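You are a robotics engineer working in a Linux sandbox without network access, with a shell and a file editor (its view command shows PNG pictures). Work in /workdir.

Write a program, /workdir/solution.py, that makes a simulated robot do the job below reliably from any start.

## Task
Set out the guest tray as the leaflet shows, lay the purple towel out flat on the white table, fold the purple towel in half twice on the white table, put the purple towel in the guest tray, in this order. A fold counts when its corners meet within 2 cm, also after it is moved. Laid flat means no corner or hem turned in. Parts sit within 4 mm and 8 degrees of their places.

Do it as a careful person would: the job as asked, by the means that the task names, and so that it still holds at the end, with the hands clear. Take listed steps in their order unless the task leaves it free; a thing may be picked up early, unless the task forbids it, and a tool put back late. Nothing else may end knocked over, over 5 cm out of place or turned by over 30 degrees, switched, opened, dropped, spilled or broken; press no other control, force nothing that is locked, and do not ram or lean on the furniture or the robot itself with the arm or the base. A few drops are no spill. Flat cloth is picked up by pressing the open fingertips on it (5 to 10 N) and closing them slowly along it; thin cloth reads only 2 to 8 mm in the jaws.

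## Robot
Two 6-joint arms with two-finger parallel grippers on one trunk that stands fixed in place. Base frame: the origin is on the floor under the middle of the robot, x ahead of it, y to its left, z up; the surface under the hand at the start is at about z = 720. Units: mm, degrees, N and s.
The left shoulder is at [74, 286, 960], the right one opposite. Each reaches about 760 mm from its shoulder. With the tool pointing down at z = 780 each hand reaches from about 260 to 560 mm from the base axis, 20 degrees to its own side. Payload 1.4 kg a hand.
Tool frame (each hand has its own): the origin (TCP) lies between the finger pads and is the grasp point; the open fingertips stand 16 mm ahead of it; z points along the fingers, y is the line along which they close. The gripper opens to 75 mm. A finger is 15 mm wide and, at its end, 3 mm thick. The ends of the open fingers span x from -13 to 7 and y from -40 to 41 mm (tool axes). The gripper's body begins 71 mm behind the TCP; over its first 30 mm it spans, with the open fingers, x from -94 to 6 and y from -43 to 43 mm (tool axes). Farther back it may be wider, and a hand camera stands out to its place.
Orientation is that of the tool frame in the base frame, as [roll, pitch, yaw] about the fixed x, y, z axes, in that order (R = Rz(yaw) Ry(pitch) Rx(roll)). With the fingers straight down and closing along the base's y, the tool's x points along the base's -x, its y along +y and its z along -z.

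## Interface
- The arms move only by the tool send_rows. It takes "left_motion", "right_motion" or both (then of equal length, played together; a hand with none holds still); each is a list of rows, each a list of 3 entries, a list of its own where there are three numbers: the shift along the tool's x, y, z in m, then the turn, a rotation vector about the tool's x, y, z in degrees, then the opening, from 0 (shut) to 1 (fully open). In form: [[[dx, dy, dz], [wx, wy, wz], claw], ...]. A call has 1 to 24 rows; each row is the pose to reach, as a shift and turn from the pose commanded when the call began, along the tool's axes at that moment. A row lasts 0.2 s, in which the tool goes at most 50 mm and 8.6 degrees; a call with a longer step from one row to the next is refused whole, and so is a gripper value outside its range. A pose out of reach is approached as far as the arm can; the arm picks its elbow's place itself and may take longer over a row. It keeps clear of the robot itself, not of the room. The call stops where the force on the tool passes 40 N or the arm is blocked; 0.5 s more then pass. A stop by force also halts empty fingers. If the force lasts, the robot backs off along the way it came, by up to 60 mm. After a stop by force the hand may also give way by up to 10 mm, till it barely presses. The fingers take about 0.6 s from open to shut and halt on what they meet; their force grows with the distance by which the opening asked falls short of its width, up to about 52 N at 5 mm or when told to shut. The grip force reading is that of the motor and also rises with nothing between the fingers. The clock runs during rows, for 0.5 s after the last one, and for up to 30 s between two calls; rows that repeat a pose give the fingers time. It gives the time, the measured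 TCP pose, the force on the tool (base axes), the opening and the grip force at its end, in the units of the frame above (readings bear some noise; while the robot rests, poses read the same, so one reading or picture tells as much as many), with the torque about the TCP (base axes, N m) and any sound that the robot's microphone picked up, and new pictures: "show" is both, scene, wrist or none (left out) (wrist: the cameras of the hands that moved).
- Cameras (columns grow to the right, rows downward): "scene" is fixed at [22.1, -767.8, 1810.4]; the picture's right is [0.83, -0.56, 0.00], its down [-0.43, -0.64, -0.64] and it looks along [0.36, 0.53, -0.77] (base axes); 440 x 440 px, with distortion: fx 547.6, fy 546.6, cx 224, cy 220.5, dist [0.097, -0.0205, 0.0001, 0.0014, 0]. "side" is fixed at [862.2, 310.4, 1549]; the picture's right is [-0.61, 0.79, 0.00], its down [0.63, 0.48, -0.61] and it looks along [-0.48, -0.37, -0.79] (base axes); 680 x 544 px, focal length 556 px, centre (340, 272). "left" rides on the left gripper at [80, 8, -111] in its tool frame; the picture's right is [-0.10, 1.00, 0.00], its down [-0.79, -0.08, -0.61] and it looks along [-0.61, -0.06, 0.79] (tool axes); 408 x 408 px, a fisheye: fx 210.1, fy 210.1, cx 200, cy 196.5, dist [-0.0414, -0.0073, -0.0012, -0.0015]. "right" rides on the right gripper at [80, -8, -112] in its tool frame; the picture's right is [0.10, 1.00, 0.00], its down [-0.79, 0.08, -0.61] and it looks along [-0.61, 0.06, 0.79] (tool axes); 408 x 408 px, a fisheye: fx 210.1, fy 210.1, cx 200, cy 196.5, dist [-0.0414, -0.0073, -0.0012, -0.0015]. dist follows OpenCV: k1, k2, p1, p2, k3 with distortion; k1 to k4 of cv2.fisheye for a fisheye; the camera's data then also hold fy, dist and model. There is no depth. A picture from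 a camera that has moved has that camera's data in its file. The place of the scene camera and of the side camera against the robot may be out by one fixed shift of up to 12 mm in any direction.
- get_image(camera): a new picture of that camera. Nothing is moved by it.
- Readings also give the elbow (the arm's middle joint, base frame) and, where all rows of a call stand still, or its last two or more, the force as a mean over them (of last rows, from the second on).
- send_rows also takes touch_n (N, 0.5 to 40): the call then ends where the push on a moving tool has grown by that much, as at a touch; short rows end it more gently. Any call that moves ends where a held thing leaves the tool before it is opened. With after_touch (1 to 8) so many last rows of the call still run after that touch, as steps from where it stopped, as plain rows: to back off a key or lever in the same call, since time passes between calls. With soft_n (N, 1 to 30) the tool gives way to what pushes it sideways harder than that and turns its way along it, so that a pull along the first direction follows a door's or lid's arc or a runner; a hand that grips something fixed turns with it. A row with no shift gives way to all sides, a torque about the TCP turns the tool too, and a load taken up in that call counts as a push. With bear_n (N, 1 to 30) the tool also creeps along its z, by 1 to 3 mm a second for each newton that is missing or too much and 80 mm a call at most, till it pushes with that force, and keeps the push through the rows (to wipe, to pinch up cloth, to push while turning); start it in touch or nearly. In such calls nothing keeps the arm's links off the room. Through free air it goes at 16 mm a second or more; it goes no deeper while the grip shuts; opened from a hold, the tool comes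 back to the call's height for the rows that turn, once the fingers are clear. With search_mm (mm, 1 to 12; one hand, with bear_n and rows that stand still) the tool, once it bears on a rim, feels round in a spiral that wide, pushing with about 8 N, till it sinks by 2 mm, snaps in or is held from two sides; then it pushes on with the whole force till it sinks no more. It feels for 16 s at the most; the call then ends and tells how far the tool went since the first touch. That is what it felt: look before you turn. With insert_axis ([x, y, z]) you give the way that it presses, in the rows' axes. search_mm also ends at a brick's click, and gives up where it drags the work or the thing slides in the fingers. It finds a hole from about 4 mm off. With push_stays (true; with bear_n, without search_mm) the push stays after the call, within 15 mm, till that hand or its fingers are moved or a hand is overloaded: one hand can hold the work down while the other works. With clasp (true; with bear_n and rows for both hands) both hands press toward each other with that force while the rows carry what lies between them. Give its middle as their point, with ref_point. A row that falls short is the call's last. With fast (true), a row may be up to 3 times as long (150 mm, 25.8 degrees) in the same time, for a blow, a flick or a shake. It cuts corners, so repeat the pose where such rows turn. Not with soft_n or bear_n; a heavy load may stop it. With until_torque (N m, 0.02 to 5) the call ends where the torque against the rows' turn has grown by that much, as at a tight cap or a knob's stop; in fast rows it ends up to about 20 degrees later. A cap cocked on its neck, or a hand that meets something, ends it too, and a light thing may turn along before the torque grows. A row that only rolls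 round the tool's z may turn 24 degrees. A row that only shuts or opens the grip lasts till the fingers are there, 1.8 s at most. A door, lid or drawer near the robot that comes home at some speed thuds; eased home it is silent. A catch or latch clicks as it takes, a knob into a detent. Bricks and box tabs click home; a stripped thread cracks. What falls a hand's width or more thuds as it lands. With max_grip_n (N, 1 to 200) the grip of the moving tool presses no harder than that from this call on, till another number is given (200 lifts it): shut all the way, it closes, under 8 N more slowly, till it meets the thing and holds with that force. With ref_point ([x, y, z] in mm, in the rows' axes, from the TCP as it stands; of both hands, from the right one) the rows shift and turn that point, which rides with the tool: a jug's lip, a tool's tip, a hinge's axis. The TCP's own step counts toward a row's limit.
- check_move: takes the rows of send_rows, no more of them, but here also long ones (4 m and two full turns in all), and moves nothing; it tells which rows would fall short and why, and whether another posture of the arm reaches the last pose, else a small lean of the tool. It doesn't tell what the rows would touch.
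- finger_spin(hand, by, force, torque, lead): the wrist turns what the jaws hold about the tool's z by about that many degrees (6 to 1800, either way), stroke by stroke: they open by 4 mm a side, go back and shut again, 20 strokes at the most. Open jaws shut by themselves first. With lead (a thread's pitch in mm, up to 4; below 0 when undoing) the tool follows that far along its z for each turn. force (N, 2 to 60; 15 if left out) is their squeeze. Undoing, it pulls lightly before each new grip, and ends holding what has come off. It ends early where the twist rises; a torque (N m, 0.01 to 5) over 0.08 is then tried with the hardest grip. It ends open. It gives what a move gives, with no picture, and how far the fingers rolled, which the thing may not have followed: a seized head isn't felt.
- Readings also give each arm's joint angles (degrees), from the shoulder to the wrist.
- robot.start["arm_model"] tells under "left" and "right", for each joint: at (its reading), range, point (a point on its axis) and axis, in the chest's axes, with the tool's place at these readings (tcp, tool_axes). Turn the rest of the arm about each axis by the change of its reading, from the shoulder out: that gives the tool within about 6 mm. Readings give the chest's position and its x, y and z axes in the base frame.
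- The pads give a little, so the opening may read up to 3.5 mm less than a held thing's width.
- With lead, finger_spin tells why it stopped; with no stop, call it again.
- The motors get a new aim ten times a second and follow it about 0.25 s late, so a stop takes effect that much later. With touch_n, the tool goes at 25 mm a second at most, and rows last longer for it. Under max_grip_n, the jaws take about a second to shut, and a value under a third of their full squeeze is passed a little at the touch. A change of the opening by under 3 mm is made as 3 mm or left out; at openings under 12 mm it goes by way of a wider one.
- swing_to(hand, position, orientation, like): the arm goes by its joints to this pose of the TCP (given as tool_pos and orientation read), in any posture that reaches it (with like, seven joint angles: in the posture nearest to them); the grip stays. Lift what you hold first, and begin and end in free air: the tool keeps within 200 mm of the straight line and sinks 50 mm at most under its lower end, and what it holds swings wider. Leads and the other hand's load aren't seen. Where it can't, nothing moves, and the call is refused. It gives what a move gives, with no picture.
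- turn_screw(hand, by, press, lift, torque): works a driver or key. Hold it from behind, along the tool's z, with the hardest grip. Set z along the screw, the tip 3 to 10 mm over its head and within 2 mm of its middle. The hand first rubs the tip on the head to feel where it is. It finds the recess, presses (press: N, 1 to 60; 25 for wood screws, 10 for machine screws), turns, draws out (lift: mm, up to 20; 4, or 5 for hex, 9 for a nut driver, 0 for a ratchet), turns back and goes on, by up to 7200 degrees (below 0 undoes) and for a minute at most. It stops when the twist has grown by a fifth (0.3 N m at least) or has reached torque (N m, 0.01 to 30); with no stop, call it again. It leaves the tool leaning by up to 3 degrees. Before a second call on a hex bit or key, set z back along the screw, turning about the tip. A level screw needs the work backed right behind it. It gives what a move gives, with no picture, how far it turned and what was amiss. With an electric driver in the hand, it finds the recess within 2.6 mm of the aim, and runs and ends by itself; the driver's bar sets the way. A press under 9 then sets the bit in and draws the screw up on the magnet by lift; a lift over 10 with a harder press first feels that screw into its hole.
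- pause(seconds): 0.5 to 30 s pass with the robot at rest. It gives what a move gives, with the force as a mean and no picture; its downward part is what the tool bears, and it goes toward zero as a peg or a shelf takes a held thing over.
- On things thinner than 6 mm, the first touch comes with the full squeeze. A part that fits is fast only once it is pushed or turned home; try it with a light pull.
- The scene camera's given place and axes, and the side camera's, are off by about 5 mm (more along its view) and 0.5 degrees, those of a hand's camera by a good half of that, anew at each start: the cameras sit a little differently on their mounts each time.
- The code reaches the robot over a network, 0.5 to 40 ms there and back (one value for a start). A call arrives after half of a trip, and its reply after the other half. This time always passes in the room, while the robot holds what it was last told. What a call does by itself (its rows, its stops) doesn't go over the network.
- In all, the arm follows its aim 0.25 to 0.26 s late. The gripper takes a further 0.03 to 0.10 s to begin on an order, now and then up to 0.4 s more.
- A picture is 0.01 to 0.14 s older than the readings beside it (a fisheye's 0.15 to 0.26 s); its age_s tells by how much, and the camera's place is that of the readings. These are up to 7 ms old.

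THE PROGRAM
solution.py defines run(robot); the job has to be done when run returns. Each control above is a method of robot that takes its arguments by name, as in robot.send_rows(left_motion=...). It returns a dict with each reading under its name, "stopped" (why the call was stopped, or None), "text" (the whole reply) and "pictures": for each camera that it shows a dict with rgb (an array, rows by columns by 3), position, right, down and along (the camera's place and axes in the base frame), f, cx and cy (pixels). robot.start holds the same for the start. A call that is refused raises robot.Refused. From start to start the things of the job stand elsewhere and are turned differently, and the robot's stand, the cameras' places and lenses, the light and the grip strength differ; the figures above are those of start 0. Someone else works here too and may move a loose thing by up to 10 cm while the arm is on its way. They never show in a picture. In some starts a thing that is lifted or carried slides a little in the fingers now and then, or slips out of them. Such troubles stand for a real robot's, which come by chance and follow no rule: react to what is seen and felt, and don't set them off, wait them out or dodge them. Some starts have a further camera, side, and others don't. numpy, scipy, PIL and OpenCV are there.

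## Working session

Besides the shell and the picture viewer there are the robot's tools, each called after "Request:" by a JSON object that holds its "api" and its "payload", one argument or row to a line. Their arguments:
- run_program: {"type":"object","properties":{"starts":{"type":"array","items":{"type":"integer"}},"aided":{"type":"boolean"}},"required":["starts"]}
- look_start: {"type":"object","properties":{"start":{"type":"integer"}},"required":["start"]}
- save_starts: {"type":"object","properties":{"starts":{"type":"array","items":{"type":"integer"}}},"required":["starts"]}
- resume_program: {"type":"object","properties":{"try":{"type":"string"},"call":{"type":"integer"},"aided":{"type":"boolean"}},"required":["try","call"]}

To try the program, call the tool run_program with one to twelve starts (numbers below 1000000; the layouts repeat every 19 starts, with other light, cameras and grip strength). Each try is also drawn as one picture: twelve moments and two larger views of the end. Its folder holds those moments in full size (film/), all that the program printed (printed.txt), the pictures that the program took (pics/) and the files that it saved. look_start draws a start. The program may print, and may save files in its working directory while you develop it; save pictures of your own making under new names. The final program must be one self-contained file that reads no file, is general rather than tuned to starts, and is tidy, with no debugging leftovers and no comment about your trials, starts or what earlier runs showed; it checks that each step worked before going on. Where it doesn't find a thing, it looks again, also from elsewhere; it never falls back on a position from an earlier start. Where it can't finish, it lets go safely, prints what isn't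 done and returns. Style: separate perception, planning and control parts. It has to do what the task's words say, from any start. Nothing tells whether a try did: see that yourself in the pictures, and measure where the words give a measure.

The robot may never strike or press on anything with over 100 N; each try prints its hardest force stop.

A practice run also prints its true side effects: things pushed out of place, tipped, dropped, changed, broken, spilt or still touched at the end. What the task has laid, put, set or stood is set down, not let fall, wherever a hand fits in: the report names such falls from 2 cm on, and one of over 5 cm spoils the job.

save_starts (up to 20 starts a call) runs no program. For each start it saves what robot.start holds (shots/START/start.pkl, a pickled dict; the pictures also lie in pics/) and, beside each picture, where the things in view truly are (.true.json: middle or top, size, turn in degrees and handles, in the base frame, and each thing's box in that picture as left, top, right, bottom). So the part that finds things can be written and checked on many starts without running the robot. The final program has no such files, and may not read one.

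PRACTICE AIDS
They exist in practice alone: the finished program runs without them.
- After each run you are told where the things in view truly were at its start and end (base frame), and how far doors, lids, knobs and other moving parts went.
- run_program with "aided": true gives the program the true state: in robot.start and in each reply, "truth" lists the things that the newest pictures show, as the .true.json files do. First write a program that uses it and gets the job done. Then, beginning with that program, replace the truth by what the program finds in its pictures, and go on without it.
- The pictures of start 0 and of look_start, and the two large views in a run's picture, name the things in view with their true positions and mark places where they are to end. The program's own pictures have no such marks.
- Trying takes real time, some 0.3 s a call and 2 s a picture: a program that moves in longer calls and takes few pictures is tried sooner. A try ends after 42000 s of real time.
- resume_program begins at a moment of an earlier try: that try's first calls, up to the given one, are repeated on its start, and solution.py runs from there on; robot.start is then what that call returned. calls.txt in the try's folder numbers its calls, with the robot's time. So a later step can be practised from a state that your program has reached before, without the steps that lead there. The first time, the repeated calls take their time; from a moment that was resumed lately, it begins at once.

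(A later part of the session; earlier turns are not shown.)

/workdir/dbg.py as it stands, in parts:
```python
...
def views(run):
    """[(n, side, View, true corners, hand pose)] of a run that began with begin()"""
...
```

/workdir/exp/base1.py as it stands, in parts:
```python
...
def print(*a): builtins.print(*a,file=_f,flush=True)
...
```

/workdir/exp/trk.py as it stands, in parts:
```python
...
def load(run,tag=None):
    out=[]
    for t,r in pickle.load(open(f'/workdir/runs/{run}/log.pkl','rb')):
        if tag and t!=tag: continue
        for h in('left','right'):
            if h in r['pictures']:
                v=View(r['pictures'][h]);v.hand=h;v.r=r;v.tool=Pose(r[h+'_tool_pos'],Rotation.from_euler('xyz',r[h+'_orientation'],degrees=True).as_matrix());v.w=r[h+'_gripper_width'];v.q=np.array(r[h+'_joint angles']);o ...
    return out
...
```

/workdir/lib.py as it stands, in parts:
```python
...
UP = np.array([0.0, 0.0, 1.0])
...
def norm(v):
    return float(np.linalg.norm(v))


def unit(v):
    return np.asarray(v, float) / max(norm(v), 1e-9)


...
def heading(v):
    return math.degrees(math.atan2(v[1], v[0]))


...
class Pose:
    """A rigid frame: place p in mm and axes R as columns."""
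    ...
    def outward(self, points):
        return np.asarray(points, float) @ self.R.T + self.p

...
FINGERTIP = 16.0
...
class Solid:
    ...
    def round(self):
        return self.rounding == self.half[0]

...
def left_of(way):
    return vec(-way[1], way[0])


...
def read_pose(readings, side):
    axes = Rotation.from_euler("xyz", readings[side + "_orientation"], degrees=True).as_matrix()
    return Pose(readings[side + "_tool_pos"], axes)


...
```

```bash
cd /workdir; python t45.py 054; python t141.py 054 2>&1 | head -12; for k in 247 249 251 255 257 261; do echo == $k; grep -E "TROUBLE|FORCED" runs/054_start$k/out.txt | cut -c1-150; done
```

```text
(u hemward, v outward, z) bottom to top
247 w8.6/8.6 1:[2,-11,5|3,15,17] w7.5/7.9 F[3,-4,5|3,5,16|3,-15,20]=20 S[2,-4,5|-1,6,15|3,-12,20]=18 w10.8/11.9 E[-3,-3,6|-5,7,11|-3,-11,21]=18
248 w3.8/7.3 1:[-1,0,6|3,15,12] w7.3/7.3 F[-2,4,5|-4,10,12|-3,-3,22]=13 S[-4,4,4|-10,10,12|-3,-1,25]=14 w8.4/11.6 E[-5,5,4|-8,12,11|-6,3,20]=14
249 w7.0/2.9 1:[2,-6,6|-2,13,12] w7.6/7.6 F[0,2,6|-1,2,14|1,-11,22]=13 S[-1,2,5|-2,2,14|-4,-11,21]=13 w12.7/9.1 E[-6,3,4|-4,4,12|-5,-2,18]=7
250 w8.1/8.1 1:[2,-13,6|2,11,15] w7.8/8.4 F[0,-11,6|1,-7,12|-1,-16,23]=16 S[-2,-11,6|-2,-6,11|-3,-17,22]=17 w12.2/11.6 E[-1,-8,6|2,-2,11|4,-9,17]=10
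251 w4.1/6.0 1:[1,0,6|-5,7,14] w7.4/7.4 F[0,2,5|-9,40,0|10,-13,18]=56 S[1,2,5|5,43,0|5,-16,18]=59 w8.4/9.8 E[-1,9,4|-1,49,0|6,3,9]=49
254 w3.9/3.6 1:[0,-3,6|1,16,11] w7.0/9.0 F[0,0,6|-2,6,13|-4,-1,24]=7 S[-2,2,5|-6,6,12|-4,-1,28]=8 w8.7/12.6 E[-4,1,6|-7,8,12|-9,4,22]=11
255 w6.8/7.6 1:[4,-8,4|-6,12,13] w8.0/8.7 F[5,-4,4|-3,16,14|4,-2,23]=22 S[2,-4,5|-2,18,15|1,-2,23]=22 w9.9/8.4 E[-3,-1,5|-6,17,13|1,5,21]=18
257 w6.8/6.2 1:[2,-3,5|0,19,13] w7.9/8.2 F[3,0,5|2,4,11|2,2,19]=4 S[1,2,5|1,6,11|0,5,20]=6 w11.5/12.7 E[-2,6,5|2,8,10|4,11,17]=12
259 w4.0/2.9 1:[4,-5,5|2,19,13] w7.4/8.6 F[3,-1,5|3,-3,12|3,-9,24]=9 S[2,0,5|1,-2,11|1,-7,27]=7 w12.7/12.2 E[-5,6,3|0,3,11|-5,3,18]=8
260 w8.2/7.4 1:[2,-12,5|-2,15,14] w7.2/8.6 F[2,-7,5|-2,-3,13|-8,-3,23]=11 S[1,-7,5|-3,-3,13|-9,-3,23]=11 w12.2/9.5 E[-13,0,6|-7,9,16|-13,9,29]=16
261 w6.1/3.0 1:[-1,-5,6|-2,11,15] w7.4/8.6 F[-2,-2,6|-2,5,12|-2,-14,22]=19 S[-2,0,6|-2,8,11|-7,-12,22]=21 w12.0/9.0 E[2,13,12|3,21,19|5,5,32]=21
263 w4.1/6.6 1:[-3,-2,11|-3,8,11] w7.7/7.8 F[-2,1,6|-5,10,16|-2,-6,23]=16 S[-2,1,6|-9,9,15|2,-6,26]=19 w11.6/11.2 E[-5,0,6|-7,9,16|-6,-4,20]=13
L 247 far [-22,-4] F[0,2,9][0,0,9] z 727 729 near [28,4] F[-2,-3,10] ins 39 dv [1,1,1]
L 248 far [-20,-2] F[1,2,11][0,1,9] z 723 725 near [26,4] F[-1,-4,12] ins 35 dv [0,0,3]
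L 254 far [-20,-2] F[0,0,9][0,0,9] z 725 726 near [27,4] F[-1,-3,13] ins 41 dv [-1,1,4]
L 263 far [-24,-1] F[-1,1,8][0,1,10] z 726 731 near [22,1] F[-2,-4,12] ins 34 dv [-1,-2,2]
R 249 far [-11,3] F[-4,-4,11][1,0,9] z 731 734 near [32,-2] F[-2,1,13] ins 43 dv [1,3,10]
R 250 far [-10,3] F[0,0,11][0,-2,8] z 731 733 near [27,-5] F[-2,0,12] ins 45 dv [3,4,8]
R 251 far [-14,2] F[-5,-3,12][1,0,10] z 732 736 near [26,-3] F[-3,2,16] ins 3 dv [7,6,17]
R 255 far [-14,5] F[-5,-4,12][-1,-1,10] z 729 732 near [27,-3] F[-2,1,15] ins 24 dv [2,0,7]
R 257 far [-15,-1] F[0,0,10][0,0,9] z 730 732 near [27,-4] F[-2,2,15] ins 40 dv [4,2,6]
R 259 far [-13,0] F[-1,-2,9][1,1,9] z 729 732 near [26,-2] F[-2,2,15] ins 50 dv [5,5,10]
R 260 far [-13,-2] F[1,-1,8][2,-1,7] z 730 730 near [31,-3] F[-2,1,13] ins 53 dv [7,13,14]
R 261 far [-13,0] F[1,0,12][1,0,9] z 727 730 near [33,0] F[-2,2,12] ins 39 dv [14,14,19]
== 247
#125 t=233 w=973 TROUBLE the soap dish isn't where it was
#193 t=348 w=1336 FORCED soap dish
== 249
#46 t=91 w=380 TROUBLE the shampoo bottle isn't seen to sit in its place
#213 t=377 w=1458 TROUBLE the soap isn't seen to sit in its place
#312 t=538 w=2076 FORCED jar
#515 t=861 w=3286 TROUBLE the lid doesn't go into its place
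== 251
#144 t=230 w=1123 TROUBLE the conditioner bottle doesn't go into its place
#243 t=430 w=1849 TROUBLE the lotion bottle has slipped out of the fingers
#277 t=497 w=2099 TROUBLE the lotion bottle isn't seen to sit in its place
#368 t=650 w=2647 FORCED soap dish
== 255
#284 t=450 w=1863 FORCED jar
#305 t=487 w=2022 TROUBLE the jar isn't where it was
#321 t=556 w=2249 TROUBLE these aren't found: jar
== 257
#189 t=309 w=1240 FORCED soap dish
== 261
#177 t=303 w=1243 TROUBLE the soap has slipped out of the fingers
```

```bash
cd /workdir; awk '/TOWEL TURNED/,/TOWEL END/' runs/054_start251/out.txt | cut -c1-230
```

```text
#559 t=956 w=3992 TOWEL TURNED [[302, 37, 726], [575, 54, 723], [576, 54, 729], [309, 42, 740]] sides [273   6 267  16] top 740.0 open 0.52
#563 t=963 w=4011 corner [302,42] [299,40] TRUE [[302,37,726],[575,54,723],[576,54,729],[309,42,740]] 0.52
#564 t=963 w=4012 corner [302,249] [293,249] TRUE [[302,37,726],[575,54,723],[576,54,729],[309,42,740]] 0.52
#566 t=966 w=4026 touched [316,77,732] [-1,-2,8] | [312,225,726] [0,0,4] |
#567 t=966 w=4039 pressed [316,76,731] [1,0,12] | [312,225,725] [0,3,13] |
#568 t=968 w=4049 pressed [316,76,731] [0,-2,13] | [312,225,725] [0,5,16] |
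#569 t=971 w=4103 pinched [333,84,730] [-3,-2,11] 7.4 | [339,218,727] [-2,0,9] 7.4 |
#572 t=974 w=4163 goal [452,55] [483,64]
#573 t=974 w=4166 goal [441,253] [476,273] TRUE [[274,46,811],[480,60,723],[482,60,728],[285,50,842]] 0.39
#575 t=977 w=4218 goal [483,64] [479,59]
#576 t=977 w=4221 goal [476,273] [475,273] TRUE [[376,67,785],[477,59,723],[478,59,728],[389,69,816]] 0.27
#578 t=980 w=4266 low [1,4,2] [0,-1,0]
#583 t=991 w=4333 survey [[463,38],[481,255],[359,255],[341,54]] [123,122] [201,218] TRUE [[464,42,741],[477,52,723],[479,52,728],[517,61,723]] 0.29
#583 t=991 w=4333 TOWEL FOLD2 [[464, 42, 741], [477, 52, 723], [479, 52, 728], [517, 61, 723]] sides [24  5 39 59] top 759.0 open 0.29
#585 t=996 w=4363 touched [415,226,733] [-2,0,8] |
#586 t=997 w=4375 pressed [415,226,733] [0,-1,7] |
#587 t=1001 w=4423 drawn [417,226] -94 | [327,202] -54 | [343,209,735] [4,1,8] z 732
#591 t=1005 w=4455 survey [[512,140],[368,269],[271,188],[384,27]] [171,126] [196,193] TRUE [[488,92,741],[493,108,723],[494,109,728],[520,141,723]] 0.3
#593 t=1010 w=4479 touched [342,206,734] [0,-1,8] |
#594 t=1010 w=4490 pressed [342,205,734] [2,-1,7] |
#595 t=1013 w=4527 drawn [341,207] -49 | [297,139] -15 | [298,151,734] [1,3,9] z 733
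#599 t=1018 w=4558 survey [[429,24],[473,192],[282,215],[246,95]] [196,192] [125,173] TRUE [[480,134,741],[475,150,723],[476,152,728],[480,193,723]] 0.29
#599 t=1018 w=4558 TOWEL STACKED [[480, 134, 741], [475, 150, 723], [476, 152, 728], [480, 193, 723]] sides [24  5 41 61] top 757.0 open 0.29
#603 t=1027 w=4587 hems [474,192] 17.0 TRUE [[480,134,741],[475,150,723],[476,152,728],[480,193,723]] 0.29
#605 t=1029 w=4607 touched [461,150,734] [-2,-2,5] | [289,168,730] [-3,2,12] |
#606 t=1030 w=4615 pressed [461,150,733] [1,-1,11] | [289,169,729] [-2,2,10] |
#607 t=1032 w=4627 pressed [461,149,732] [-5,-3,12] | [289,169,729] [-2,2,11] |
#608 t=1035 w=4675 pinched [448,154,736] [1,0,10] 8.4 | [314,160,731] [-3,2,16] 9.8 |
#611 t=1038 w=4736 peeled 0 7.4 TRUE [[426,114,785],[426,122,770],[426,124,776],[448,166,780]] 0.21
#612 t=1038 w=4739 held [424,125,776] 7.4 [308,143,783] 9.1 [1,0,-2] [1,2,-1] TRUE [[426,114,785],[426,122,770],[426,124,776],[448,166,780]] 0.21
#615 t=1046 w=4860 over [420,-177,873] 7.4 [302,-178,874] 9.1 [1,2,0] [0,1,0] TRUE [[423,-179,889],[421,-177,871],[421,-173,875],[429,-128,867]] 0.19
#617 t=1049 w=4916 down [425,-81,757] 7.4 [303,-88,757] 9.1 [2,-3,1] [-4,-1,2] TRUE [[428,-80,774],[426,-83,756],[426,-78,759],[448,-58,758]] 0.21
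#618 t=1051 w=4936 touched [425,-80,749] [-1,0,6] | [302,-87,753] [2,-1,4] |
#619 t=1052 w=4950 pressed [424,-81,750] [-3,0,5] | [302,-86,753] [2,-3,4] |
#620 t=1054 w=4981 spread [447,-83,744] [-3,0,4] | [277,-78,747] [3,-1,3] |
#625 t=1063 w=5019 TOWEL END [[468, -84, 746], [462, -87, 737], [461, -78, 741], [461, -38, 737]] sides [11  9 40 47] top 776.0 open 0.27
```

```bash
cd /workdir; cat > t162.py <<'E'
import sys,re,glob,pickle,numpy as np,itertools
from lib import *
np.set_printoptions(precision=2,suppress=True,linewidth=220)
V=lambda l:[np.array(eval(x),float) for x in re.findall(r'(?<![\[,])\[-?\d+,-?\d+(?:,-?\d+)?\]',l.split('TRUE')[0])]
T=lambda l:np.array(eval(re.search(r'TRUE (\[\[.*?\]\])',l)[1]),float)
N=lambda l:int(re.match(r'#(\d+)',l)[1])
def stream(fn):
    f=open(fn,'rb')
    while True:
        try: yield pickle.load(f)
        except Exception: return
rows=[]
for run0 in sys.argv[1:]:
  for d in sorted(glob.glob(f'runs/{run0}_start*')):
    out=open(f'{d}/out.txt').read()
    a=re.search(r'#(\d+) .*TOWEL FLAT (\[\[.*?\]\])',out);b=re.search(r'#(\d+) .*TOWEL FOLD1 (\[\[.*?\]\])',out)
    if not b: continue
    F=np.array(eval(b[2]),float);F0=np.array(eval(a[2]),float);S=out[a.start():b.start()].split('\n')
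    left=unit((F[1]-F[0])[:2]);way=-left_of(left);left0=unit((F0[1]-F0[0])[:2])
    P=[l for l in S if ' pinched ' in l]
    if len(P)>1: continue
    L=[{k:v for k,v in x[2].items() if k!='pictures'} for x in stream(d+'/log.pkl')]
    w=[float(x) for x in re.findall(r'\] (\S+) \|',P[0])];Cn=[l for l in S if ' corner ' in l];G=[l for l in S if ' goal ' in l];low=[l for l in S if ' low ' in l][0]
    Q={s:[(x['n'],Pose(*x['hand'])) for x in stream(d+'/views.pkl') if x['side']==s and int(a[1])<x['n']<int(b[1])] for s in('right','left')}
    r=dict(id=run0+d[-3:],a=(F[2]-F[1])[:2]@left,b=(F[3]-F[0])[:2]@left,wR=w[0],wL=w[1],y=F[0,1],x=F[0,0],head=heading(way),head0=heading(left0)-90,n=len(G)/2,uR=(F[3]-F[0])[:2]@way,uL=(F[2]-F[1])[:2]@way)
    pr=V([l for l in S if ' pressed ' in l][-1]);p=V(P[0]);tipat={}
    for s,side,k,own,goal,sg in(('R','right',0,3,0,1),('L','left',1,2,1,-1)):
        gs=G[k::2];ts=[T(l) for l in G[1::2]];n0,hov=Q[side][2:2+len(gs)][-1]
        rd=lambda n:read_pose(L[n],side).outward(UP*FINGERTIP)
        nh=max(n for n in range(n0) if side+'_tool_pos' in L[n])
        tip=hov.outward(UP*FINGERTIP)+rd(N(low))-rd(nh);tipat[s]=tip
        r['open'+s]=sg*(rd(N(low)+1)-rd(N(low)))[:2]@left
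        r['openu'+s]=(rd(N(low)+1)-rd(N(low)))[:2]@way
        r['z'+s]=tip[2]
        r['inst'+s]=sg*(p[2*k][:2]-F0[own,:2])@left0
        r['inse'+s]=sg*(p[2*k][:2]-V(Cn[-2+k])[-1])@left0
        r['bite'+s]=(p[2*k][:2]-V(Cn[-2+k])[-1])@-left_of(left0)
        r['creep'+s]=sg*(p[2*k]-pr[2*k])[:2]@left0
        r['F'+s]=p[2*k+1][2];r['pz'+s]=p[2*k][2]
        r['tipe'+s]=sg*(tip[:2]-V(gs[-1])[-1])@left
        r['gerr'+s]=sg*(V(gs[-1])[-1]-ts[-1][goal,:2])@left
        r['g01'+s]=sg*(V(gs[-1])[-1]-V(gs[0])[-1])@left
        r['low'+s]=sg*V(low)[k][:2]@left
        l=lambda q:np.degrees(np.arcsin(q.R[:2,2]@left))
        r['lean'+s]=l(hov);r['lean0'+s]=l(Q[side][1][1])
        r['h'+s]=sg*(hov.outward(UP*FINGERTIP)[:2]-ts[-1][own,:2])@left
        r['hz'+s]=ts[-1][own,2]-hov.outward(UP*FINGERTIP)[2]
    r['gspan']=norm(V(G[-1])[-1]-V(G[-2])[-1]);r['cspan']=norm(V(Cn[-1])[-1]-V(Cn[-2])[-1])
    rows.append(r)
pickle.dump(rows,open('tmp/f1.pkl','wb'));print(len(rows))
E
python t162.py 047 048 049 050 051 052 053 054; cat > t163.py <<'E'
import pickle,numpy as np,itertools
np.set_printoptions(precision=2,suppress=True,linewidth=220)
rows=pickle.load(open('tmp/f1.pkl','rb'));K=[k for k in rows[0] if k!='id'];M=np.array([[r[k] for k in K] for r in rows])
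print({k:f'{m:.1f}±{s:.1f}' for k,m,s in zip(K,M.mean(0),M.std(0))})
known=[k for k in K if k not in('a','b','uR','uL') and k[:-1] not in('inst','gerr','h','hz')]
def forward(t,cands,base,n=5):
    y=M[:,K.index(t)];cols=list(base)
    def loo(cols):
        X=np.c_[np.ones(len(y)),M[:,[K.index(c) for c in cols]]];H=X@np.linalg.pinv(X);return ((y-H@y)/(1-np.diag(H))).std(),np.linalg.lstsq(X,y,rcond=None)[0]
    print(t,y.std().round(2),cols,*loo(cols))
    for _ in range(n):
        c=min((c for c in cands if c not in cols),key=lambda c:loo(cols+[c])[0]);cols.append(c);s,co=loo(cols);print('  ',cols,round(s,2),co)
forward('b',known,['tipeR'],6);forward('a',known,['tipeL'],5);forward('b',[k for k in K if k not in 'ab'],['tipeR'],6)
E
python t163.py
```

```text
95
{'a': '-5.0±3.6', 'b': '14.3±3.5', 'wR': '5.7±1.8', 'wL': '4.7±2.0', 'y': '64.3±59.2', 'x': '512.2±8.4', 'head': '1.3±2.7', 'head0': '0.5±2.3', 'n': '3.7±0.5', 'uR': '0.1±3.4', 'uL': '1.5±2.5', 'openR': '1.5±1.5', 'openuR': '24.6±2.4', 'zR': '742.5±1.9', 'instR': '34.1±2.5', 'inseR': '29.2±1.3', 'biteR': '16.8±1.3', 'creepR': '0.6±1.1', 'FR': '10.1±1.0', 'pzR': '725.9±1.3', 'tipeR': '47.7±1.9', 'gerrR': '-1.6±1.7', 'g01R': '-4.0±1.6', 'lowR': '0.3±0.9', 'leanR': '21.2±6.7', 'lean0R': '11.9±0.6', 'hR': '24.7±4.5', 'hzR': '-8.1±4.7', 'openL': '-0.7±0.7', 'openuL': '23.1±1.1', 'zL': '741.0±0.9', 'instL': '18.6±2.3', 'inseL': '20.2±0.8', 'biteL': '18.6±1.9', 'creepL': '0.5±0.7', 'FL': '10.2±1.4', 'pzL': '723.0±0.4', 'tipeL': '21.6±0.7', 'gerrL': '1.5±2.9', 'g01L': '5.6±2.1', 'lowL': '0.1±0.7', 'leanL': '0.1±0.1', 'lean0L': '0.1±0.2', 'hL': '9.9±3.6', 'hzL': '17.1±4.6', 'gspan': '269.9±3.4', 'cspan': '271.8±3.7'}
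b 3.51 ['tipeR'] 3.569754188351503 [5.11 0.19]
   ['tipeR', 'cspan'] 3.31 [-97.34   0.2    0.38]
   ['tipeR', 'cspan', 'gspan'] 3.01 [-45.55   0.34   0.7   -0.55]
   ['tipeR', 'cspan', 'gspan', 'inseR'] 2.87 [-19.16   0.42   0.64  -0.52  -0.72]
   ['tipeR', 'cspan', 'gspan', 'inseR', 'g01L'] 2.72 [ 9.68  0.43  0.74 -0.71 -0.8  -0.51]
   ['tipeR', 'cspan', 'gspan', 'inseR', 'g01L', 'pzL'] 2.61 [-1449.51     0.36     0.79    -0.71    -0.73    -0.53     2.  ]
   ['tipeR', 'cspan', 'gspan', 'inseR', 'g01L', 'pzL', 'head'] 2.58 [-1286.48     0.37     0.81    -0.77    -0.73    -0.68     1.79     0.22]
a 3.64 ['tipeL'] 3.600376124154698 [21.33 -1.22]
   ['tipeL', 'wL'] 3.39 [19.35 -0.98 -0.69]
   ['tipeL', 'wL', 'gspan'] 3.21 [-65.95  -1.15  -0.74   0.33]
   ['tipeL', 'wL', 'gspan', 'inseL'] 3.16 [-79.08  -1.12  -0.67   0.31   0.89]
   ['tipeL', 'wL', 'gspan', 'inseL', 'creepL'] 3.02 [-98.53  -0.89  -0.72   0.33   1.41  -1.63]
   ['tipeL', 'wL', 'gspan', 'inseL', 'creepL', 'biteL'] 2.98 [-114.23   -0.86   -0.76    0.32    1.84   -1.73    0.4 ]
b 3.51 ['tipeR'] 3.569754188351503 [5.11 0.19]
   ['tipeR', 'instR'] 3.18 [22.53  0.31 -0.68]
   ['tipeR', 'instR', 'gerrR'] 2.83 [23.92  0.5  -0.94  0.97]
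   ['tipeR', 'instR', 'gerrR', 'uR'] 2.34 [27.77  0.47 -1.    1.13  0.46]
   ['tipeR', 'instR', 'gerrR', 'uR', 'creepR'] 2.22 [31.25  0.48 -1.13  1.18  0.47  0.72]
   ['tipeR', 'instR', 'gerrR', 'uR', 'creepR', 'lowR'] 2.15 [21.98  0.72 -1.18  1.21  0.49  0.62 -0.86]
   ['tipeR', 'instR', 'gerrR', 'uR', 'creepR', 'lowR', 'cspan'] 2.12 [-22.87   0.68  -1.01   1.24   0.49   0.47  -0.79   0.15]
```

```bash
cd /workdir; wc -l src/*.py; cat src/i_towel_plan.py
```

```text
    96 src/a_geometry.py
    39 src/b_shapes.py
    90 src/b_shapes_parts.py
   182 src/c_camera.py
   100 src/d_tray.py
   248 src/e_parts.py
   167 src/f_towel.py
   126 src/g_kinematics.py
    55 src/h_plan.py
   188 src/i0_part_plan.py
   332 src/i_towel_plan.py
   226 src/j_control.py
   100 src/k_scene.py
   358 src/l_parts.py
   330 src/m_towel.py
    28 src/z_run.py
  2665 total


# =============================================================================
# Planning: the towel
# =============================================================================


def turned(way, degrees):
    return turn([0, 0, degrees])[:2, :2] @ way


class Workplace:
    """Where the towel is worked on: left of the board, clear of the robot, in reach of both hands."""

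    def __init__(self, board):
        self.board_side = board.p[1] + BOARD_HALF[1]
        self.right = float(np.clip(20.0, self.board_side + 45, self.board_side + 100))
        self.middle = self.right + TOWEL_WIDTH / 2
        self.near = max(240.0, board.p[0] - BOARD_HALF[0] - 10)
        self.far = 682.0
        self.turned = vec(428.0, self.middle - 20)
        self.right_hand_far = self.board_side < 25
        self.stacked = vec(self.near + (115 if self.right_hand_far else 130), max(self.board_side + 118, 75.0))
        self.stacked_heading = -15.0 if self.right_hand_far else 15.0
        self.viewpoints = {1: (340, 520), 2: (350, 480), 4: (405,)}
        self.bounds = vec(130.0, self.board_side - 120), vec(800.0, self.board_side + 520)


class Pull:
    """Fingertips pressed on the cloth draw it along. They begin at `start`, and each leg adds stations."""

    def __init__(self, start, yaw):
        self.stations = [(start, yaw)]

    def by(self, shift, swing=0.0):
        start, yaw = self.stations[-1]
        count = math.ceil(max(norm(shift) / 45, abs(swing) / 12))
        self.stations += [(start + shift * k / count, yaw + swing * k / count) for k in range(1, count + 1)]
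        return self

    def around(self, lever, swing):
        """Swings about the point that lies `lever` from the fingers."""
        start, yaw = self.stations[-1]
        for angle in np.linspace(0, swing, math.ceil(abs(swing) / 12) + 1)[1:]:
            self.stations.append((start + lever - turned(lever, angle), yaw + angle))
        return self

    def poses(self, model, z):
        poses = []
        for place, yaw in self.stations:
            clear_of_body = min(0.0, (place[0] - 295) * 0.3) * max(0.0, math.cos(math.radians(yaw)))
            poses.append(tips_level_at(model, at_height(place, z), yaw, clear_of_body))
        return poses

    def room(self, model):
        return min(model.room(pose) for pose in self.poses(model, TABLE))


def flattening_pulls(towel, place):
    """Pulls that take the towel further toward lying flat in its place, the best first; none once it does."""
    far, near = (towel.far_right + towel.far_left) / 2, (towel.near_right + towel.near_left) / 2
    far_way = -left_of(unit(towel.far_left - towel.far_right))
    near_way = -left_of(unit(towel.near_left - towel.near_right))
    slack = TOWEL_LENGTH - towel.lengths
    misplaced = (min(towel.near_right[0], towel.near_left[0]) < 218 or towel.near_right[0] > place.near + 75
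                 or abs(heading(near_way)) > 14 or not -30 < near[1] - place.middle < 45)
    if slack.max() < 14 and not misplaced:
        return []
    ends = [(far - far_way * 22, far_way, vec(place.far - 22, place.middle + 10)),
            (near + near_way * 22, near_way, vec(place.near + 10, place.middle))]
    to_place = [Pull(start, heading(way)).by(end - start, -heading(way)) for start, way, end in ends[0 if place.far - far[0] > 30 else 1:]]
    if slack.min() > 40 or misplaced:
        return to_place
    side = towel.left * (1 if slack[1] > slack[0] else -1)
    pulls = []
    for aside in (80, 40):
        for corners, way, limit in (((towel.near_right, towel.near_left), -towel.ahead, place.near + 10),
                                    ((towel.far_right, towel.far_left), towel.ahead, place.far - 22)):
            along = unit(corners[1] - corners[0]) * np.sign(side @ towel.left)
            start = (corners[0] + corners[1]) / 2 + along * aside - way * 22
            length = min(slack.max() + 25, (limit - start[0]) / way[0])
            pulls += [(length * share + aside / 4, Pull(start, heading(towel.ahead)).by(way * length * share))
                      for share in (1.0, 0.7) if length * share > 15]
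    return [pull for _, pull in sorted(pulls, key=lambda pull: -pull[0])] + to_place


def tow(towel, swing, target):
    """The pull that turns the towel by `swing` and takes its middle nearest to the target.

    Drawn by one edge, the cloth follows like a trailer: it stays flat, and turns about a point beyond its middle.
    The pressed hand trails its aim, which counts in a pull that is nearly straight.
    """
    choices = []
    for way, half in zip((towel.ahead, towel.left, -towel.ahead, -towel.left), np.tile(towel.half, 2)):
        hitch = half - 30
        if hitch < 55 and abs(swing) > 20:
            continue
        pivot = 0.32 * norm(towel.half) ** 2 / hitch
        rest = target - towel.middle - pivot * (turned(way, swing) - way)
        drawn = way * np.clip(rest @ way, 0, 140)
        lag = way * (15.0 if abs(swing) < 15 and norm(drawn) > 4 else 0.0)
        yaw = wrap(heading(way) + swing / 2 + 20, 180) - 20 - swing / 2
        choices.append((norm(rest - drawn), Pull(towel.middle + way * hitch, yaw).by(drawn + lag).around(-way * (hitch + pivot), swing)))
    return min(choices, key=lambda choice: choice[0])[1]


def next_turn(towel, place, leeway):
    """The pull that takes the doubled towel further toward lying with its hems on the right; None once it does."""
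    across_stripes = towel.ahead if towel.hems[0] else towel.left
    swing = -45 - wrap(heading(across_stripes) + 45, 180)
    if abs(swing) > 65:
        return tow(towel, swing / 2, towel.middle + vec(38 if swing < 0 else -5, 90))
    off = towel.middle - place.turned
    near = min(towel.near_left[0], towel.near_right[0])
    if max(abs(swing) - 14, 262 - near, off[0] - 50, abs(off[1]) - 38) < leeway:
        return None
    return tow(towel, swing, place.turned)


def next_stack_turn(towel, place, leeway):
    """The pull that takes the folded towel further toward lying with its hems farthest; None once it does."""
    across_stripes = towel.ahead if towel.hems[0] else towel.left
    swing = 45 - wrap(heading(across_stripes) - place.stacked_heading + 45, 180)
    if abs(swing) > 50:
        return tow(towel, swing / 2, place.stacked + vec(25, 25))
    off = towel.middle - place.stacked
    if max(abs(swing) - 9, abs(off[0] - 7) - 18, abs(off[1] - 3) - 19) < leeway:
        return None
    return tow(towel, swing, place.stacked)


@dataclass(eq=False)
class End:
    """A corner of the towel beside which a hand pinches, and how the hand stands there."""

    arm: object
    corner: np.ndarray
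    flank: int              # 1 for a corner on the left, -1 on the right
    yaw: float
    lean: float
    inset: float            # from the corner along the edge to the fingers
    least: float            # the opening at which the fingers hold every layer
    tilt: float = 0.0       # lowers the finger that stands on the table
    tip_over: float = 0.0   # more tilt that keeps it there while the fingers shut
    creep: float = 0.0      # how far the hand is held back from creeping toward the corner meanwhile
    inward: int = 1         # 1 at the near edge, -1 at the far one
    drift: float = 0.0      # how far to the left of its goal the corner is aimed
    short: float = 0.0      # how far before its goal the hand stops
    goal: np.ndarray = None
    spot: np.ndarray = None  # where the pressed fingertips have shut,
    tuck: float = 0.0       # how wide the tuck between them was then,
    crept: float = 0.0      # how far they had crept away from the corner along the edge,
    pinched: Pose = None    # and the hand's pose once it no longer pressed


class Edge:
    """The towel is pinched beside two corners: one finger stands on the table and one on the cloth, `bite`
    from the edge, and they shut on the tuck that rises between them."""

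    def __init__(self, towel, layers, ends, bite, opening):
        self.layers, self.ends, self.bite, self.opening = layers, ends, bite, opening
        self.arms, self.hems, self.way = [end.arm for end in ends], towel.hems, towel.ahead
        self.top = TABLE + layers * LAYER
        self.follow, self.force, self.pace = opening / 4, 8.0, 8.0

    def side(self, end):
        return left_of(self.way) * end.flank

    def inward(self, end):
        return self.way * end.inward

    def yaw(self, end):
        return heading(self.way) + end.yaw

    def pinch_pose(self, end, shut=False):
        middle = (end.corner + self.inward(end) * (self.bite - self.opening / 2 + shut * self.follow)
                  - self.side(end) * (end.inset + shut * end.creep))
        level = TABLE + 1 + 0.42 * self.opening * math.sin(math.radians(end.tilt))
        tilt = self.inward(end) * (end.tilt + shut * end.tip_over)
        return tips_level_at(end.arm.model, at_height(middle, level), self.yaw(end), end.lean, tilt)

    def shut_pose(self, end):
        """Where the hand goes while it shuts, from the height at which it has come to stand."""
        return self.pinch_pose(end, True).shifted(UP * (end.arm.stand.p[2] - self.pinch_pose(end).p[2]))


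class Fold(Edge):
    """The near edge is lifted and laid over onto the far edge. Its tucks unroll the way that it is carried."""

    length = hover = line = sweep = None

    @property
    def free(self):
        return self.length / 2 - self.bite

    def raised(self, middle):
        """Poses that lift the edge and draw the rest of the cloth till its middle is near the fold's line."""
        middle = middle + self.way * (self.line - middle[0]) / self.way[0]
        span = norm(self.ends[0].arm.tip[:2] - self.ends[1].arm.tip[:2]) + sum(end.inset for end in self.ends)
        poses = {}
        for end in self.ends:
            place = middle - self.way * 38 + self.side(end) * (span / 2 - end.inset)
            end.goal = place + self.way * (self.length / 2 + 38) + self.side(end) * end.inset
            high = tips_at(end.arm.model, at_height(place, TABLE + 1.42 * self.free - 19), self.yaw(end), end.lean)
            poses[end.arm] = [end.arm.pose.shifted(UP * 30), high]
        return poses

    def square_to_goals(self):
        self.way = left_of(unit(self.ends[0].goal - self.ends[1].goal))

    def to_go(self, end):
        return (end.goal - end.arm.tip[:2]) @ self.way

    def pose(self, end, short, height):
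        place = end.goal - self.way * short - self.side(end) * end.inset + left_of(self.way) * end.drift
        return tips_at(end.arm.model, at_height(place, self.top + height), self.yaw(end), end.lean)

    def arc(self, end, slack=0.0):
        """Keeps the lifted cloth just slack enough that the fold doesn't roll beyond the middle."""
        heights = np.linspace(self.free, self.hover, 4)
        return [self.pose(end, height + self.bite + spare + slack, height) for height, spare in zip(heights, (22, 4, -8, -17))]


class FirstFold(Fold):
    """Hem onto hem. The upper layer becomes the inside of the second fold and has the shorter way round it,
    so its right corner is laid a little inside the lower one."""

    length, hover, line, sweep = TOWEL_LENGTH, 58.0, 292.0, 15.0

    def __init__(self, towel, left, right):
        super().__init__(towel, 1, [End(right, towel.near_right, -1, 90.0, 12.0, 30.0, 1.5, drift=15.6, short=-14.5),
                                    End(left, towel.near_left, 1, 90.0, 0.0, 20.0, 1.5, drift=-1.0, short=-12.0)], 30.0, 48.0)

    def raised(self, middle):
        """Allows for where the right hand has pinched, and for its tuck: a wide one leaves the corner farther out."""
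        end = self.ends[0]
        end.inset = (end.corner - end.spot) @ self.side(end)
        end.drift += 0.3 * min(end.tuck, 9.0)
        return super().raised(middle)

    def pose(self, end, short, height):
        """The tuck sits a little way up the fingers, so it swings aside where the hand has to lean to reach."""
        pose, left = super().pose(end, short, height), at_height(left_of(self.way), 0)
        return pose.shifted(left * 7.3 * ((pose.R[:, 2] - end.pinched.R[:, 2]) @ left))

    def shortfall(self, end, stripe):
        """By how much the hovering hem would miss its goal: by the hand's place, and by the stripe behind it."""
        by_hand = self.to_go(end) - (43.0 if end.flank > 0 else 55.0)
        if stripe is None:
            return by_hand
        trust, bulge = (0.85, 7.0) if end.flank > 0 else (0.4, 3.0)
        return by_hand + trust * (stripe - 2 * STRIPE_PITCH - bulge - by_hand)


class SecondFold(Fold):
    """Across the doubled towel, whose hems lie on the right. The hands lean apart to fit beside each other.
    A wide, slow pinch well in from the hems takes both layers alike, so that neither hangs slack."""

    length, hover, line, sweep = TOWEL_WIDTH, 48.0, 312.0, 25.0

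    def __init__(self, towel, left, right):
        super().__init__(towel, 2, [End(right, towel.near_right, -1, 90.0, 25.0, 37.0, 5.0, tilt=6.0, drift=-2.0, short=53.7),
                                    End(left, towel.near_left, 1, 90.0, -20.0, 26.0, 5.0, tilt=6.0, drift=-1.0, short=46.0)], 54.0, 68.0)
        self.follow, self.pace = 24.0, 5.5

    def raised(self, middle):
        """The tauter the upper hem, the farther the right hand creeps as it shuts, and the shorter the outer layer falls."""
        self.ends[0].short -= 1.7 * np.clip(self.ends[0].crept, 1.0, 10.0)
        return super().raised(middle)

    def arc(self, end, slack=0.0):
        return super().arc(end, slack + (3.0 if end.flank > 0 else 8.0))


class Carry(Edge):
    """The folded towel is pinched at both its ends beside its open side, and carried between the hands like a
    stretcher. Only its closed side hangs down, so the layers can't shift at the corners.

    It is lifted toward that side and set down away from it, so that what hangs always trails. The hands lean
    apart to keep one's wrist clear of the other's forearm; the right one stands up again beside the bottles.
    """

    INSET, TILT = 44.0, 7.0
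    HANGING = TOWEL_WIDTH / 2 - INSET
    FIRST_TOUCH, REST = -68.0, 70.0 - INSET

    def __init__(self, towel, place, bay, left, right):
        leans = ((12, 27, 8), (25, 35, 35)) if place.right_hand_far else ((28, 32, 8), (20, 25, 22))
        self.leans = dict(zip((right, left), leans))
        ends = [End(arm, towel.far_left, 1, yaw, self.leans[arm][0], self.INSET, 6.0, tilt=13.0, tip_over=15.0, inward=-1) if far else
                End(arm, towel.near_left, 1, yaw, self.leans[arm][0], self.INSET, 6.0, tilt=5.0 if arm is left else 9.0)
                for arm, yaw, far in ((right, 90.0, place.right_hand_far), (left, -90.0, not place.right_hand_far))]
        super().__init__(towel, 4, ends, 47.0, 60.0)
        self.follow = (self.opening - 12) * 0.45
        self.bay, self.span = bay, None
        self.hem_end = min(ends, key=lambda end: end.inward)
        self.hem_end.creep = 8.5 if place.right_hand_far else 2.0

    def under_hems(self):
        end = self.hem_end
        return np.array([end.corner + self.inward(end) * u - self.side(end) * v for u in range(15, 50, 5) for v in range(8, 24, 5)])

    def held(self, end, point, yaw, lean, reach=tips_at):
        return reach(end.arm.model, point, yaw + end.yaw, lean, direction(yaw) * end.inward * self.TILT)

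    def in_bay(self, end, along, height, spread=0.0):
        """The hand over the bay, from where the towel first touches (1) to where it rests (0)."""
        point = self.bay.outward((-end.inward * (self.span / 2 + spread), self.REST + along * (self.FIRST_TOUCH - self.REST), height))
        _, carrying, resting = self.leans[end.arm]
        return self.held(end, point, self.bay.yaw, resting + along * (carrying - resting), tips_at if along > 0.5 else tips_level_at)

    def way_over(self):
        tips = {end: end.pinched.outward(UP * FINGERTIP) for end in self.ends}
        self.span = -sum(tip[:2] @ self.inward(end) for end, tip in tips.items())
        ways = {}
        for end in self.ends:
            lifts = [at_height(-self.side(end) * aside, up) * self.HANGING for aside, up in ((0.22, 0.55), (0.5, 0.85), (0.75, 1.2), (0.75, 1.65))]
            leans = np.linspace(lean_of(end.pinched), self.leans[end.arm][1], len(lifts))
            ways[end.arm] = [self.held(end, tips[end] + lift, heading(self.way), lean) for lift, lean in zip(lifts, leans)]
            ways[end.arm].append(self.in_bay(end, 1.0, 1.5 * self.HANGING))
        return ways

    def way_down(self):
        return {end.arm: [self.in_bay(end, along, up * self.HANGING) for along, up in ((1.0, 1.05), (0.62, 0.72), (0.25, 0.4), (0.0, 0.2))]
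                for end in self.ends}

    def at_rest(self, spread=0.0):
        return {end.arm: self.in_bay(end, 0.0, 7.0, spread) for end in self.ends}


def at_level(pose, z):
    return Pose(at_height(pose.p, z), pose.R)
```

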